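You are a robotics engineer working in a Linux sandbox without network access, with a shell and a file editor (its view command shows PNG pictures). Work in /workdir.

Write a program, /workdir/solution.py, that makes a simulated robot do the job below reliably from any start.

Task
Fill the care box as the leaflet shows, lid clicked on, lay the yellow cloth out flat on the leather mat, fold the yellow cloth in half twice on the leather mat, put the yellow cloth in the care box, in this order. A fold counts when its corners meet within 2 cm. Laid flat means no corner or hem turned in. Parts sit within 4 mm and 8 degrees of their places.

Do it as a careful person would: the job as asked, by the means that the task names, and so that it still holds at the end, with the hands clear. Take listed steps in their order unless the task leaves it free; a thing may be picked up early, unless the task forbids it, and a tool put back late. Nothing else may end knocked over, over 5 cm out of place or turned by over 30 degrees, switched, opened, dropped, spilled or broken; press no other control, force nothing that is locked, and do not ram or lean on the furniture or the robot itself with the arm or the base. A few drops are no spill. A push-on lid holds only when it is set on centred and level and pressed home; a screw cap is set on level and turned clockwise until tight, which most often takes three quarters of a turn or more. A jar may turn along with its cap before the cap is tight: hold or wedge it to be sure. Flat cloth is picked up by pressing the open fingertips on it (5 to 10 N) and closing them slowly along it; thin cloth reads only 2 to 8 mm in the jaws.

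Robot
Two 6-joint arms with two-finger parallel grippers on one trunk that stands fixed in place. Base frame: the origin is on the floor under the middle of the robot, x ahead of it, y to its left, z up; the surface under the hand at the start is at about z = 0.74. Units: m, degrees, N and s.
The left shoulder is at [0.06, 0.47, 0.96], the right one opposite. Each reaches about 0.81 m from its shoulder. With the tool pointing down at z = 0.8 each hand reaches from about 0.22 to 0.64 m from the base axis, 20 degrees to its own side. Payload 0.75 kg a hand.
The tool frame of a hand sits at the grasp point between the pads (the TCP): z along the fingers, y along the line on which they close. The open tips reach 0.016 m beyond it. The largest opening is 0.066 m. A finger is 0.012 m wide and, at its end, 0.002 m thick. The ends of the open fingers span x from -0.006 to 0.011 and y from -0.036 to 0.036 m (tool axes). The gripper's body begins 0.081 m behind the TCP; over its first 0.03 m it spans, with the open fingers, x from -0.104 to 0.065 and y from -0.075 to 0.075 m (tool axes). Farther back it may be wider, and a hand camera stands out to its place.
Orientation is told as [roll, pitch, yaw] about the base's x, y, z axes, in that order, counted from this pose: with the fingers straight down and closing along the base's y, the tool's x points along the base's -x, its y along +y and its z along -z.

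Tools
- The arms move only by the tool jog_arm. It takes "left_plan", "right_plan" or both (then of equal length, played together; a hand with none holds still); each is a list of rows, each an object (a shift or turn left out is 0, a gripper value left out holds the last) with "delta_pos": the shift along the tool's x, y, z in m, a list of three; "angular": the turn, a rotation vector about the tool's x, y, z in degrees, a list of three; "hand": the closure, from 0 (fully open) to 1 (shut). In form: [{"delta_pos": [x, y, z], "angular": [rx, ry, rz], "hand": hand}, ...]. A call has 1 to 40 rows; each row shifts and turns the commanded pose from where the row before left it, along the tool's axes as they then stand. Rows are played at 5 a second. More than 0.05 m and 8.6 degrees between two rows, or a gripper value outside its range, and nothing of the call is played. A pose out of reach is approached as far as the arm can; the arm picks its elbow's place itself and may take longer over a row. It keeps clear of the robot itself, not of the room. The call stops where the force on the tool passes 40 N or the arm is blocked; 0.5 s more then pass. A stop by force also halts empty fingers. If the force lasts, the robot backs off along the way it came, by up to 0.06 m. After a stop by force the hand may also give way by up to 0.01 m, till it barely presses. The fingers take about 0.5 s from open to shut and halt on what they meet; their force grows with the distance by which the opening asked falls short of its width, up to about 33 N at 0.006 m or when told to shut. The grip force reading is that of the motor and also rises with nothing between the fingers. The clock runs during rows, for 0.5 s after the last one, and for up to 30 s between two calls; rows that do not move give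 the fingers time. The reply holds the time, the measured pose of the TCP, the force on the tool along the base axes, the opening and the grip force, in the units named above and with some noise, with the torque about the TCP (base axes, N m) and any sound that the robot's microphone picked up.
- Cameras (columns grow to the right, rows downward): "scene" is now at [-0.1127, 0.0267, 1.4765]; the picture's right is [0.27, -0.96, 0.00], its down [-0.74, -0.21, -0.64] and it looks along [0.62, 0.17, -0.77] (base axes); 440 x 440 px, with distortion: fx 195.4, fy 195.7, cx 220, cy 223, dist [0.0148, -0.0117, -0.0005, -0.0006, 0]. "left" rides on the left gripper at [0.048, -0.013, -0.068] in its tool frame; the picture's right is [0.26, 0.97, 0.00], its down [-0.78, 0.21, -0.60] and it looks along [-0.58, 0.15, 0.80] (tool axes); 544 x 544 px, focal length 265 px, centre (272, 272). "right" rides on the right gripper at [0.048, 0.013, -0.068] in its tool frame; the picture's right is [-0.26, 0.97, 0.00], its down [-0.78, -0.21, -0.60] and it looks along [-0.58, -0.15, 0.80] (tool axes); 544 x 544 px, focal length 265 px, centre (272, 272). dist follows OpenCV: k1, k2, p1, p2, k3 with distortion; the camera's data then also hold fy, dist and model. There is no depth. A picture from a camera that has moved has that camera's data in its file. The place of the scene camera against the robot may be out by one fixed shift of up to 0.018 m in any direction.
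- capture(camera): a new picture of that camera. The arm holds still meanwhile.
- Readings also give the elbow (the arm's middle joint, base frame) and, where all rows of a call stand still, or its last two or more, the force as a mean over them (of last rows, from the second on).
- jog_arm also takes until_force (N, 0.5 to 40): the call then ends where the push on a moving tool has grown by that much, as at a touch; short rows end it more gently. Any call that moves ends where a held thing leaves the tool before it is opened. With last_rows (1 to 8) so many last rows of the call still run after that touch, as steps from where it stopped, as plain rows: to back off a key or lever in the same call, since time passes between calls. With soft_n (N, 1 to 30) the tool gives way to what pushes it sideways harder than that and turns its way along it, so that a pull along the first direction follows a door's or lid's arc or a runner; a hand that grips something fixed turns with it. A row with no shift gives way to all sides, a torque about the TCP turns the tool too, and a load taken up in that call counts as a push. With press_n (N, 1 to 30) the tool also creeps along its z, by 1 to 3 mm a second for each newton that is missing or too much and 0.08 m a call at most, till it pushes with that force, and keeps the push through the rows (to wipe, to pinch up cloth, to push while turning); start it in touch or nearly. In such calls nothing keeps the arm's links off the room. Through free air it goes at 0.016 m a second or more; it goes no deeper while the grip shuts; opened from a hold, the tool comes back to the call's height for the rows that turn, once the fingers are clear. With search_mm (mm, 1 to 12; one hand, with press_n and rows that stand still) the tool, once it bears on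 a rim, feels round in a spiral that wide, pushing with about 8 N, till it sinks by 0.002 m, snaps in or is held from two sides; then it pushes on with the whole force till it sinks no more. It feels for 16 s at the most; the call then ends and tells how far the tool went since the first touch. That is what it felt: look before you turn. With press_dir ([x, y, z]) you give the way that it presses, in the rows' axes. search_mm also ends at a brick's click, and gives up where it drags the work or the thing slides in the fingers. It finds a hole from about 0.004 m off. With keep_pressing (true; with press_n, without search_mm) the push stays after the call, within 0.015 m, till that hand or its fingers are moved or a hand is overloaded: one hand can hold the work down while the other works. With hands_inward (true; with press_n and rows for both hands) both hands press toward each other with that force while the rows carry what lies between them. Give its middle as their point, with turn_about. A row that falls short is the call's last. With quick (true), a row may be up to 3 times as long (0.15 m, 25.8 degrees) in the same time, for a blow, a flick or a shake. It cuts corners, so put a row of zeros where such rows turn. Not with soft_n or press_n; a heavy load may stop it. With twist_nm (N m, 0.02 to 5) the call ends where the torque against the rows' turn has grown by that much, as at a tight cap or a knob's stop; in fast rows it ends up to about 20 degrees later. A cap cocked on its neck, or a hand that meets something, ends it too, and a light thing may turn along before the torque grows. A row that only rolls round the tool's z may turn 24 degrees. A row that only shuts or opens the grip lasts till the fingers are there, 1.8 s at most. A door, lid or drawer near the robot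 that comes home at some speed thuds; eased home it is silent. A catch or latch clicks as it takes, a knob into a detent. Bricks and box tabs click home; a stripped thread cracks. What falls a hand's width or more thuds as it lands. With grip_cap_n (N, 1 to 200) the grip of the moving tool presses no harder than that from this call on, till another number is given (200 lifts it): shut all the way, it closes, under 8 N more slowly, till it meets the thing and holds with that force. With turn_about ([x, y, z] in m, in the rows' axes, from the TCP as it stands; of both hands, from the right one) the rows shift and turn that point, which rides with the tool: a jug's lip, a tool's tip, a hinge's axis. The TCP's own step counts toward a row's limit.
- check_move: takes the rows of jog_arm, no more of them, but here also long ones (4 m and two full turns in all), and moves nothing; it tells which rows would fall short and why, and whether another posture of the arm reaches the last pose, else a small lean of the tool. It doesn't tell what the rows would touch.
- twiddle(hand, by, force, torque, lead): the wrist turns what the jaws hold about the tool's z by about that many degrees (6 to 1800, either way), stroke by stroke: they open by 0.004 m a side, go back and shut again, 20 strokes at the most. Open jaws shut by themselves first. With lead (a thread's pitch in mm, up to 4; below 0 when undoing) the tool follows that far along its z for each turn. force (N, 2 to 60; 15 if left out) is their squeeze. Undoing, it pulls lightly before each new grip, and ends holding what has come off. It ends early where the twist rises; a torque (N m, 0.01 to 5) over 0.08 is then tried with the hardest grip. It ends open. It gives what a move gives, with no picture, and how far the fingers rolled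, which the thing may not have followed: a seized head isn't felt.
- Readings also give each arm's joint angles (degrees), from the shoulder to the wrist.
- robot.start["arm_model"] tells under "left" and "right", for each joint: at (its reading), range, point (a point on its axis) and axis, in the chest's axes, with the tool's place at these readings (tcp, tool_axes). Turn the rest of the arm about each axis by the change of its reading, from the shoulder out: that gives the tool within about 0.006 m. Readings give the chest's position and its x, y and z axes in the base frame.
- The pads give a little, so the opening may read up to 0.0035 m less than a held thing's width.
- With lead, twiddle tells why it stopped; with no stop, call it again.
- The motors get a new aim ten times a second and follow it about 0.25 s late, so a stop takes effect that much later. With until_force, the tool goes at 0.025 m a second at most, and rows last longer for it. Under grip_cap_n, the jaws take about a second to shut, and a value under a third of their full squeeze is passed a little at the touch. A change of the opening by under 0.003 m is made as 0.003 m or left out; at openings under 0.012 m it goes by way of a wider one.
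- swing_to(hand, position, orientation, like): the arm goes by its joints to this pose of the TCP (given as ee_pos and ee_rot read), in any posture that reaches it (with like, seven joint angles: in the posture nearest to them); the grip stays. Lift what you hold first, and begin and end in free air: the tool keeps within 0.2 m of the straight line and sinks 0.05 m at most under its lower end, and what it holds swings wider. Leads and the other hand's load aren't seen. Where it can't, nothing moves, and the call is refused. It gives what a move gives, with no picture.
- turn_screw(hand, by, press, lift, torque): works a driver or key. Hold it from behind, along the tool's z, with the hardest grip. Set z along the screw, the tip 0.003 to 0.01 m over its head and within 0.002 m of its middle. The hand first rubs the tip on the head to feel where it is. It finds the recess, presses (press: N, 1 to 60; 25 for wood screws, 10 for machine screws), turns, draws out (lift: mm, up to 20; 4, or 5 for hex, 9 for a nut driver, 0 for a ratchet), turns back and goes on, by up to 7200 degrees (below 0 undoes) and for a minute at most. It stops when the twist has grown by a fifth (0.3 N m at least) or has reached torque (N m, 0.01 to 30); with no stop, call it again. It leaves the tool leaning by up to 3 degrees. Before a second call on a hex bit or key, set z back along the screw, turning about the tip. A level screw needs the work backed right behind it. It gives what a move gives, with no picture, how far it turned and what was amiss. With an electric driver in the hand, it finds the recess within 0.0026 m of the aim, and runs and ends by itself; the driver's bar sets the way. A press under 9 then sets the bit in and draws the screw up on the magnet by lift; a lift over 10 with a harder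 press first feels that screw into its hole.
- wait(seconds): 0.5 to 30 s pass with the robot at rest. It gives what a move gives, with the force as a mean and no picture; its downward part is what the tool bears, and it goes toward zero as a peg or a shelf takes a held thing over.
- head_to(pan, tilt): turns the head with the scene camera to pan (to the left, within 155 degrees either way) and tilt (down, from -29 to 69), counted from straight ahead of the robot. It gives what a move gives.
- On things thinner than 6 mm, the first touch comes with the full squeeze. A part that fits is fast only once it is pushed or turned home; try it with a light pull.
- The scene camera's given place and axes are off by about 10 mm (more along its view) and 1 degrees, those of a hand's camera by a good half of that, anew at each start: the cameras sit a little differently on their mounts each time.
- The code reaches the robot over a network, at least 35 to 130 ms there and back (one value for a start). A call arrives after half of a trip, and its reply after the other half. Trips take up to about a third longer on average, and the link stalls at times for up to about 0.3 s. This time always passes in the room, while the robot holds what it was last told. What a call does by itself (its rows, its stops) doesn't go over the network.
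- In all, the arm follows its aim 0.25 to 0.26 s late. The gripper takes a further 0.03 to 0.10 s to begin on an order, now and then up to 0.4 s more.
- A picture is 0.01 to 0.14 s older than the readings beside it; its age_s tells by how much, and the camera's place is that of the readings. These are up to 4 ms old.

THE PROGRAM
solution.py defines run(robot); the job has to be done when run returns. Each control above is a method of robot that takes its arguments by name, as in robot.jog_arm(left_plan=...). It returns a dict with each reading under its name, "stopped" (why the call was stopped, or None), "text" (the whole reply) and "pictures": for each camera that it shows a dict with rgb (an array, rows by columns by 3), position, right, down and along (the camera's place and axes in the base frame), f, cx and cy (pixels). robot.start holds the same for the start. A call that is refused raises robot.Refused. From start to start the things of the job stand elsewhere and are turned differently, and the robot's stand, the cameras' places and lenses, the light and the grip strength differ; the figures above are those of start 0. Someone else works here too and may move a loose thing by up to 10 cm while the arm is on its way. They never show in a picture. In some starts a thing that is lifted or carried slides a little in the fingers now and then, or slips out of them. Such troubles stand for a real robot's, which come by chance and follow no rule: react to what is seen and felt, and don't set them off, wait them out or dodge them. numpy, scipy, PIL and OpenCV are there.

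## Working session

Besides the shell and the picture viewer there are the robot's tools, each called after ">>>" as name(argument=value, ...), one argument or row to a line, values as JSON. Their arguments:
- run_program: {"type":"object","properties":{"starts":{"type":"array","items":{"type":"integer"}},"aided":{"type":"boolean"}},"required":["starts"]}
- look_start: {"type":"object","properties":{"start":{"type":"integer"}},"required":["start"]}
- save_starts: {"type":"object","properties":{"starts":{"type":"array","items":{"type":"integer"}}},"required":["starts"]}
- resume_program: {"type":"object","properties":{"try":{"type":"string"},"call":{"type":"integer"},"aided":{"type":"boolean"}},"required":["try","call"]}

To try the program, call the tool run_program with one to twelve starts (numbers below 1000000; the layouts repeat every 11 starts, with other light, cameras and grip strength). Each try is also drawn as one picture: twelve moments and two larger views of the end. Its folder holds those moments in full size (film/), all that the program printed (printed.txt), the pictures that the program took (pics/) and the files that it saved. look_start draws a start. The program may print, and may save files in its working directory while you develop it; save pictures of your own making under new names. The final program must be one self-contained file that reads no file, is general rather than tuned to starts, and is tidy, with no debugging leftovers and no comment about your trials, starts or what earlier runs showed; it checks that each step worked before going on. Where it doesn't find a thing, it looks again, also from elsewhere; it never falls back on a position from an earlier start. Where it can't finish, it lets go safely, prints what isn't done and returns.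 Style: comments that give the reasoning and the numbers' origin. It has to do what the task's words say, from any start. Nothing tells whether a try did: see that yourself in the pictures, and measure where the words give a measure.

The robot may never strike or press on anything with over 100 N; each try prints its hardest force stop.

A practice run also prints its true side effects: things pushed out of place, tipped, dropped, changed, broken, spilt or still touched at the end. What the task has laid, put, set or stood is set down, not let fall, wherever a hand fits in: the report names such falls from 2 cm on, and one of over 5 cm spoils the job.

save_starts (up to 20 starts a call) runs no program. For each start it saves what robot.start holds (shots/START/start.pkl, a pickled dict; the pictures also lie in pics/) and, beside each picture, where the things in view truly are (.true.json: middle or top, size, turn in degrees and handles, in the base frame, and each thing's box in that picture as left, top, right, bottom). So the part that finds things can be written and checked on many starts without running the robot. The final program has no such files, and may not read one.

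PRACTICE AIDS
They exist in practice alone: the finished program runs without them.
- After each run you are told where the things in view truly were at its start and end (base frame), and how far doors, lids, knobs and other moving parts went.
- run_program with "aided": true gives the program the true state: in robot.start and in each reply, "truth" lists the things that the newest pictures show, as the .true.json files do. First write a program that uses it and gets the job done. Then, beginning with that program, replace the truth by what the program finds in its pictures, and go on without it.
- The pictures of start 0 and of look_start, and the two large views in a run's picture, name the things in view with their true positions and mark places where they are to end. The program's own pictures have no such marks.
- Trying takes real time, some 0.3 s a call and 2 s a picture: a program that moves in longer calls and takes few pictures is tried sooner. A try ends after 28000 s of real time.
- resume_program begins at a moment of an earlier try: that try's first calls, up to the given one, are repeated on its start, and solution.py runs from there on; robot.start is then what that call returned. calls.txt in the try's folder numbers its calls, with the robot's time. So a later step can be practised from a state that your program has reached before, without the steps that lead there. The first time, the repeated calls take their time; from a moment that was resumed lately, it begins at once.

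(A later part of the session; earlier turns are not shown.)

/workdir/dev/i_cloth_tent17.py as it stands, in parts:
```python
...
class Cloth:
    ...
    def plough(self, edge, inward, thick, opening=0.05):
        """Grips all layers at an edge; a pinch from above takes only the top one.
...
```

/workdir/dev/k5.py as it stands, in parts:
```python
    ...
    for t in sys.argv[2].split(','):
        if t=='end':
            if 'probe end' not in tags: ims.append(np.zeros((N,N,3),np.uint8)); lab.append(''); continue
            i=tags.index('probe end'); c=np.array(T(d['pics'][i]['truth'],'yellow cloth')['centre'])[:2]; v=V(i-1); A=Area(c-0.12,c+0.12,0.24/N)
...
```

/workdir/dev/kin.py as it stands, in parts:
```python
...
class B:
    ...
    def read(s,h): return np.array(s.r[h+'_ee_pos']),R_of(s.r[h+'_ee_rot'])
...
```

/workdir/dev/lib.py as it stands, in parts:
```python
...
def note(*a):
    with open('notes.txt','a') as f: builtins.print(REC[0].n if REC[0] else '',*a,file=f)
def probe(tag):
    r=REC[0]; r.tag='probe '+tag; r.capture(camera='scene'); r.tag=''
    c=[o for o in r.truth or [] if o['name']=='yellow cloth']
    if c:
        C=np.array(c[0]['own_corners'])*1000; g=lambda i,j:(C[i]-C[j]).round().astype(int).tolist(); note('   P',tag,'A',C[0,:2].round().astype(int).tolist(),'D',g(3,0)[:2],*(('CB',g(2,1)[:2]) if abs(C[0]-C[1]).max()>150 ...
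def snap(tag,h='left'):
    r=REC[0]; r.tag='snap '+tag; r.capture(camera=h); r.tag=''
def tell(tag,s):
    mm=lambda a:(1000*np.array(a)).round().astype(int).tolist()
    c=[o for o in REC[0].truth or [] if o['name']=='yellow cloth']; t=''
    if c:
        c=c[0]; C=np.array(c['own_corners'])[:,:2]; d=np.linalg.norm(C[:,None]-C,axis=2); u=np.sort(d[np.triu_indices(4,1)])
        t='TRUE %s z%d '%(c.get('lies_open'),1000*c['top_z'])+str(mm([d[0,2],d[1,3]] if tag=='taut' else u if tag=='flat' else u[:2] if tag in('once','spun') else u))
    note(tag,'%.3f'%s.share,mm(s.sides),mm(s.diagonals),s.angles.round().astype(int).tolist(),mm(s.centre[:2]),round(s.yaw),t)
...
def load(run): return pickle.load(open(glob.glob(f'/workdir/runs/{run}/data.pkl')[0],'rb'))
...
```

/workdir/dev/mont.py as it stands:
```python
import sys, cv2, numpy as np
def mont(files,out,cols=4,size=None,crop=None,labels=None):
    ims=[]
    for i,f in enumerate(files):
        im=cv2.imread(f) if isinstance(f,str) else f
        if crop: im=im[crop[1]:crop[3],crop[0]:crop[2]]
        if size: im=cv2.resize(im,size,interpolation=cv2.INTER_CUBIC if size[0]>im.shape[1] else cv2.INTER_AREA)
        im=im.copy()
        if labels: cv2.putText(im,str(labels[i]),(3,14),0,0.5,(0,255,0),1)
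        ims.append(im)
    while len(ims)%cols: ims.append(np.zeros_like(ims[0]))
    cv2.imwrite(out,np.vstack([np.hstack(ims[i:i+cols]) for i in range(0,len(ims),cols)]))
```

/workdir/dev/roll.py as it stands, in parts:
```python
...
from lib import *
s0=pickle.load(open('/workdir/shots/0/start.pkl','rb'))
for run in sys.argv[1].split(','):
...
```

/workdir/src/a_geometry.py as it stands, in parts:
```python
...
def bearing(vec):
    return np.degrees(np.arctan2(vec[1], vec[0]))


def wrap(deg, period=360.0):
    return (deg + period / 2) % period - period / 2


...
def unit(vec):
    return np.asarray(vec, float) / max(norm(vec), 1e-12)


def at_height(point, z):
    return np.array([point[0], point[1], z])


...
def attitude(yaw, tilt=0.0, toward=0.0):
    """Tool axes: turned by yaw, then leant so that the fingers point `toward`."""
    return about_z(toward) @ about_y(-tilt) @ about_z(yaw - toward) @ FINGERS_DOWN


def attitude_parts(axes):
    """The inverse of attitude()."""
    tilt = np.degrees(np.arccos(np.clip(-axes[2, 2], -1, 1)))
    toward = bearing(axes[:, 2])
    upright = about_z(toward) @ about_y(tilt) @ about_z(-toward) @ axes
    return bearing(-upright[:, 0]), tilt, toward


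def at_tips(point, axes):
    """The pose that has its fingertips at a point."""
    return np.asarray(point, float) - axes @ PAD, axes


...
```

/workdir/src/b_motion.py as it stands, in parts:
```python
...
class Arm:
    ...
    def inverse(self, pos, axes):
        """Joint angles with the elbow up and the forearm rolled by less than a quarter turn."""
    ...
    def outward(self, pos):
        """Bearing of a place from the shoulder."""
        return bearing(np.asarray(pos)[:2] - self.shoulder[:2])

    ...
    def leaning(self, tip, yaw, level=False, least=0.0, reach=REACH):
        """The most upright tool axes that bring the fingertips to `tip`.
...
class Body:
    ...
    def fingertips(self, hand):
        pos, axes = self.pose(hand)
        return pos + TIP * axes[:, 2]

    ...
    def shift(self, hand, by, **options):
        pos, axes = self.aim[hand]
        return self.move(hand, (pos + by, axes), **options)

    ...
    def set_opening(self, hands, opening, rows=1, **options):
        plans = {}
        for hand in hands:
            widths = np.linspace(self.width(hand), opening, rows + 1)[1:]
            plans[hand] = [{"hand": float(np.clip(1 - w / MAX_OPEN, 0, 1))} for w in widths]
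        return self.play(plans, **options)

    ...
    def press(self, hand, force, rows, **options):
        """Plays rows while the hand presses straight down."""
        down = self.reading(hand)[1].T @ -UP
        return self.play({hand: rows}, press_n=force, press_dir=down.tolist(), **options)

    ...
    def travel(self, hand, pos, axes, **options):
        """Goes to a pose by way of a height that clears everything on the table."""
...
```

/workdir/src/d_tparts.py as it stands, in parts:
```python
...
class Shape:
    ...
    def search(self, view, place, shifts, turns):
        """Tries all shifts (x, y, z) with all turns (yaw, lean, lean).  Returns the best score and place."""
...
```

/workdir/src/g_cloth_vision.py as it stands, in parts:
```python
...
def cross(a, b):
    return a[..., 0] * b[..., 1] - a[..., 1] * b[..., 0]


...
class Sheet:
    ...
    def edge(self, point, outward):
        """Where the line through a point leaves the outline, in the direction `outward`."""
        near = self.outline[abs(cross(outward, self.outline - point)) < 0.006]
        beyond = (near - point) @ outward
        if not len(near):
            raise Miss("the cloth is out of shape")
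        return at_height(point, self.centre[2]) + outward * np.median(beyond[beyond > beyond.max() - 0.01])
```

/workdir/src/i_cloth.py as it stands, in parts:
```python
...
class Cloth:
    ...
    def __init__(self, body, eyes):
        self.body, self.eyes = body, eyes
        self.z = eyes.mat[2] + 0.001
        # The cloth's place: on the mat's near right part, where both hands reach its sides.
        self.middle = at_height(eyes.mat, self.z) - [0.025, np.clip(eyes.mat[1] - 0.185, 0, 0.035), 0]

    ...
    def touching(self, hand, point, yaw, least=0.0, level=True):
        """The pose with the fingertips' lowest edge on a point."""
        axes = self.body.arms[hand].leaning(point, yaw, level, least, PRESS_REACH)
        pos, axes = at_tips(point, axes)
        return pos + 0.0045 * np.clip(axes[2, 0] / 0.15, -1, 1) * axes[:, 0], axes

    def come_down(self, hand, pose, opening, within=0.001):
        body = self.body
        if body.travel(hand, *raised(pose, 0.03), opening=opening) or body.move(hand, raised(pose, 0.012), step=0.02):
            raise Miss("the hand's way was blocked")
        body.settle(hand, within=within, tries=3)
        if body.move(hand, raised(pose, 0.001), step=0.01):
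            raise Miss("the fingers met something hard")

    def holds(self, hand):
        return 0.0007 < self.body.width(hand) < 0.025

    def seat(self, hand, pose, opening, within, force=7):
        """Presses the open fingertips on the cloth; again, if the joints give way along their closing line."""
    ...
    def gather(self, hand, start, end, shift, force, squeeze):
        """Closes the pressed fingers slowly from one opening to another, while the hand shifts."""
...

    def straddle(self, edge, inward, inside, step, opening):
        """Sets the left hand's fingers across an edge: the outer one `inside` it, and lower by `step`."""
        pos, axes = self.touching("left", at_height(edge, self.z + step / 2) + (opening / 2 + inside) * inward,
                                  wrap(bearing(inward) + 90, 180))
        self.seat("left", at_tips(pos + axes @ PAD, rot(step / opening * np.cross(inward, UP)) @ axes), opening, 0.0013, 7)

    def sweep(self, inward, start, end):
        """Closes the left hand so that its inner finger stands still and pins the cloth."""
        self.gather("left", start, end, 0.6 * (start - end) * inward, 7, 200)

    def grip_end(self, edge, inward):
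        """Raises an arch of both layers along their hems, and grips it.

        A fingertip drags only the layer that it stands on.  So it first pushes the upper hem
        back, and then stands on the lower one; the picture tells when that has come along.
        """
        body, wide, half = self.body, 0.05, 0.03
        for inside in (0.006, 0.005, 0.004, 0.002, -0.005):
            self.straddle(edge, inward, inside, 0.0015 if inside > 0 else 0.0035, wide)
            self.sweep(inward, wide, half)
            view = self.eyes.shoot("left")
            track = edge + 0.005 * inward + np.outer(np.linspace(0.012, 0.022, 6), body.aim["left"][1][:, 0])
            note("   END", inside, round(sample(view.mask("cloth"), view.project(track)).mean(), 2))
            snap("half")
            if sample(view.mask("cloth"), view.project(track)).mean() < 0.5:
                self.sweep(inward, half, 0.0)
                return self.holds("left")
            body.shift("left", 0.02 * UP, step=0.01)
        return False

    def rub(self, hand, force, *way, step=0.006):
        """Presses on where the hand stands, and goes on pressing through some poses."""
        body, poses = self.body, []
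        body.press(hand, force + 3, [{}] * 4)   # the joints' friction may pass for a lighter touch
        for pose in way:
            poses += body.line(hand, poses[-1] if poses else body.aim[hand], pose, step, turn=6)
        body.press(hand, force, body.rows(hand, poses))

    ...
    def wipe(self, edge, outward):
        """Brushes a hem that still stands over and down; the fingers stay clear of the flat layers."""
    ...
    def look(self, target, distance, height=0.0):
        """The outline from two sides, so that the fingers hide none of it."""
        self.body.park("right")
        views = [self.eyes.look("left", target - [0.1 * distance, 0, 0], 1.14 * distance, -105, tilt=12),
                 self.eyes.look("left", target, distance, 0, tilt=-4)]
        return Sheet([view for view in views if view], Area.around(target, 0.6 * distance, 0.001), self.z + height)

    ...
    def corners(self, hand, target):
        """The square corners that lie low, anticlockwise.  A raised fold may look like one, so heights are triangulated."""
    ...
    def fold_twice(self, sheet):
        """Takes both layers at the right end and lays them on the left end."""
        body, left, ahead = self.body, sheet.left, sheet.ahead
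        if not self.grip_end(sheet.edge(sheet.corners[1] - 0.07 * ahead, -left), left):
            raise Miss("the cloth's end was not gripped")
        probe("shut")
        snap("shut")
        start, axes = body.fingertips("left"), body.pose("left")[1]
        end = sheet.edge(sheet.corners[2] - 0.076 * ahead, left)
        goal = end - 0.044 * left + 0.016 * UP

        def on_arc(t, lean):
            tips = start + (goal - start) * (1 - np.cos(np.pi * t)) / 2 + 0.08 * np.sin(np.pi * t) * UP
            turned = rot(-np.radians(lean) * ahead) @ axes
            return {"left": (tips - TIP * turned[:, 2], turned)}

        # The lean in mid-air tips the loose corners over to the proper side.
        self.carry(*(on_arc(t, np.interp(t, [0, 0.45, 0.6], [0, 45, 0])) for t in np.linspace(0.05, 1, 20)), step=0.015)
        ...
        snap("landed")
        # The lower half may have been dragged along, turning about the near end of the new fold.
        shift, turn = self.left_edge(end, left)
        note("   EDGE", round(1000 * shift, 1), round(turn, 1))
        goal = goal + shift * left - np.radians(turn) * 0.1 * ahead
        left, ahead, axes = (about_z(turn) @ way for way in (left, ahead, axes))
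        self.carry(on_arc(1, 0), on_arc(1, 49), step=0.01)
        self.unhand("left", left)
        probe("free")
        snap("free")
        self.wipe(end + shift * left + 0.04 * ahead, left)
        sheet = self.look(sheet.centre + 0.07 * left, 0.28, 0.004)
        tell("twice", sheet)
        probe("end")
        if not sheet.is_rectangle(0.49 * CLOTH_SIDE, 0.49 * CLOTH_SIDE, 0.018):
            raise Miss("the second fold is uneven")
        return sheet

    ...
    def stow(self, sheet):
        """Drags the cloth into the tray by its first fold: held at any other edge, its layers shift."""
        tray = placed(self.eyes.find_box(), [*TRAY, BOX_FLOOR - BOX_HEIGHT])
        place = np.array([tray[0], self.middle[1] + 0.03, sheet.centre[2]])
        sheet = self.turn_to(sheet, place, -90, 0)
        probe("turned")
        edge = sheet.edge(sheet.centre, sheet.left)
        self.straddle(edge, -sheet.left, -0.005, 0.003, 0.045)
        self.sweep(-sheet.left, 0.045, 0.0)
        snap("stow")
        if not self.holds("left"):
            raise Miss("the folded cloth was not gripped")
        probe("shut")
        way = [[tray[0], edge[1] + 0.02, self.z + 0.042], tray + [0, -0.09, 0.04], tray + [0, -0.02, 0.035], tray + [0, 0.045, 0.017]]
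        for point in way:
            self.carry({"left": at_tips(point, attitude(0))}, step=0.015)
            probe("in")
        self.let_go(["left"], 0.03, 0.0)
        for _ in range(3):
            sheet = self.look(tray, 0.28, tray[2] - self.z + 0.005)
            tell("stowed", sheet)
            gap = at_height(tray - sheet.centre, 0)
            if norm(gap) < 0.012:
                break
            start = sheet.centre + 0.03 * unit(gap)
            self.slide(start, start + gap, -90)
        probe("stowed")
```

View /workdir/dev/m.png

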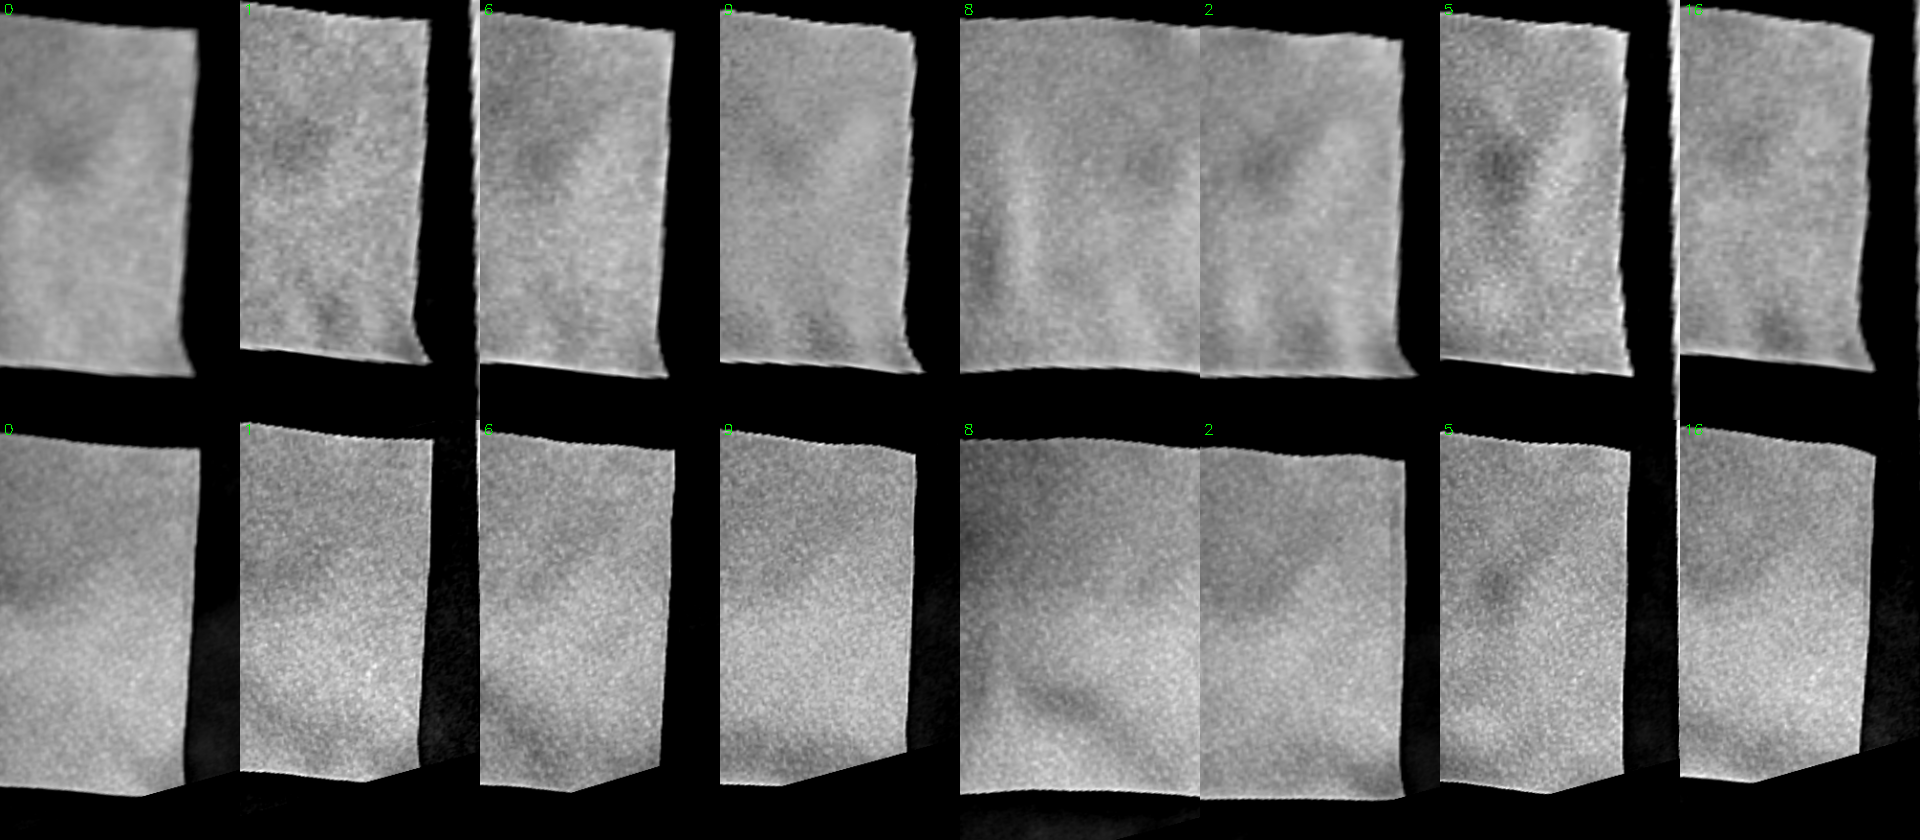

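```bash
cd /workdir; for r in 155 158; do for d in runs/${r}_start*; do sed -n '/take left/,/take right/p' $d/notes.txt | head -9 | grep -c "width 0.0$"; done | tr '\n' ' '; echo; done
python3 - <<'EOF'
import re
s=open('src/i_cloth.py').read()
def block(t,name):
    m=re.search(r'^    def %s\(.*?(?=^    def |^    # --|\Z)'%name,t,re.S|re.M); return m.group(0)
s=s.replace(block(s,'straddle'),'').replace(block(s,'sweep'),'')
s=s.replace(block(s,'grip_end'),'''    def plough(self, edge, inward, step, opening):
        """Grips all layers at an edge; a pinch from above takes only the top one.

        One finger stands still on the cloth and pins its layers.  The other, lower by
        `step`, comes along the mat and ploughs the edge up against it.
        """
        pos, axes = self.touching("left", at_height(edge, self.z + step / 2) + (opening / 2 - 0.005) * inward,
                                  wrap(bearing(inward) + 90, 180))
        self.seat("left", at_tips(pos + axes @ PAD, rot(step / opening * np.cross(inward, UP)) @ axes), opening, 0.0013, 7)
        self.gather("left", opening, 0.0, 0.6 * opening * inward, 7, 200)
        return self.holds("left")

''')
s=s.replace("self.grip_end(sheet.edge(sheet.corners[1] - 0.07 * ahead, -left), left)","self.plough(sheet.edge(sheet.corners[1] - 0.07 * ahead, -left), left, 0.0035, 0.05)")
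s=s.replace('''        self.straddle(edge, -sheet.left, -0.005, 0.003, 0.045)
        self.sweep(-sheet.left, 0.045, 0.0)
        snap("stow")
        if not self.holds("left"):
''','''        ok = self.plough(edge, -sheet.left, 0.003, 0.045)
        snap("stow")
        if not ok:
''')
s=s.replace("sheet.corners[2] - 0.076 * ahead","sheet.corners[2] - 0.067 * ahead").replace("goal = end - 0.044 * left","goal = end - 0.042 * left")
s=s.replace(block(s,'wipe'),'''    def smooth(self, start, corner):
        """Holds the folded cloth down near its middle corner, and strokes its layers out to the opposite one."""
        body, way = self.body, unit(at_height(corner - start, 0))
        start, corner = at_height(start, self.z + 0.004), at_height(corner, self.z + 0.004)
        body.travel("left", *at_tips(corner + 0.08 * UP, attitude(bearing(way))))
        away = at_height(start - body.arms["right"].shoulder, 0)
        self.come_down("right", self.touching("right", start, bearing(away)), 0.012, within=0.003)
        body.press("right", 10, [{}] * 4)
        note("   pin", (1000 * (body.fingertips("right") - start)).round(), round(attitude_parts(body.aim["right"][1])[1]))
        axes = attitude(bearing(way), 12, bearing(-way))
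        self.come_down("left", at_tips(corner - 0.075 * way, axes), 0.03, within=0.002)
        self.rub("left", 2, at_tips(corner + 0.005 * way, axes))
        body.shift("left", 0.04 * UP, step=0.015)
        body.shift("right", 0.04 * UP, step=0.015)
        body.set_opening(HANDS, MAX_OPEN)

''')
s=s.replace('''        self.wipe(end + shift * left + 0.04 * ahead, left)
''','''        sheet = self.look(sheet.centre + 0.07 * left, 0.28, 0.004)
        probe("mid")
        self.smooth(sheet.corners[0] + 0.025 * sheet.ahead + 0.018 * sheet.left, sheet.corners[0] + 0.145 * (sheet.ahead + sheet.left))
''').replace('''        sheet = self.look(sheet.centre + 0.07 * left, 0.28, 0.004)
        tell("twice"''','''        sheet = self.look(sheet.centre, 0.28, 0.004)
        tell("twice"''').replace('''        probe("free")
        snap("free")
''','')
s=s.replace("np.clip(eyes.mat[1] - 0.185, 0, 0.035)","np.clip(eyes.mat[1] - 0.177, 0, 0.035)")
open('src/i_cloth.py','w').write(s)
s=open('dev/k5.py').read()
s=s.replace("if t=='end':","if t in('end','mid','stowed','turned','once'):").replace("'probe end'","'probe '+t").replace("l='end'","l=t")
open('dev/k5.py','w').write(s)
import sys; sys.path.insert(0,'/workdir/dev')
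from lib import *
s0=pickle.load(open('/workdir/shots/0/start.pkl','rb')); A=Arm('right',s0); print(A.shoulder)
for p in ([0.34,0.2],[0.34,0.21],[0.34,0.22],[0.34,0.23],[0.34,0.245]):
    p=np.array([*p,0.747]); a=A.leaning(p,A.outward(p),True,0,0.575); print(p,attitude_parts(a),A.inverse(*at_tips(p,a)).round())
EOF
```

```text
0 0 1 0 0 0 0 0 1 0 1 0 
1 1 0 1 1 0 1 0 0 0 0 0 
[ 0.06 -0.47  0.96]
[0.34  0.2   0.747] (np.float64(67.31944039297508), np.float64(46.0), np.float64(67.31944039297508)) [67. 67. 47.  0. 20.  0.]
[0.34  0.21  0.747] (np.float64(67.61986494804043), np.float64(54.99999999999999), np.float64(67.61986494804043)) [68. 67. 52.  0.  6. -0.]
[0.34  0.22  0.747] (np.float64(67.91282839677164), np.float64(69.0), np.float64(67.91282839677164)) [ 68.  70.  56.   0. -15.  -0.]
[0.34  0.23  0.747] (np.float64(68.19859051364818), np.float64(69.0), np.float64(68.19859051364818)) [ 68.  72.  51.   0. -13.  -0.]
[0.34  0.245 0.747] (np.float64(68.61427206807163), np.float64(69.0), np.float64(68.61427206807163)) [69. 76. 43.  0. -8. -0.]
```

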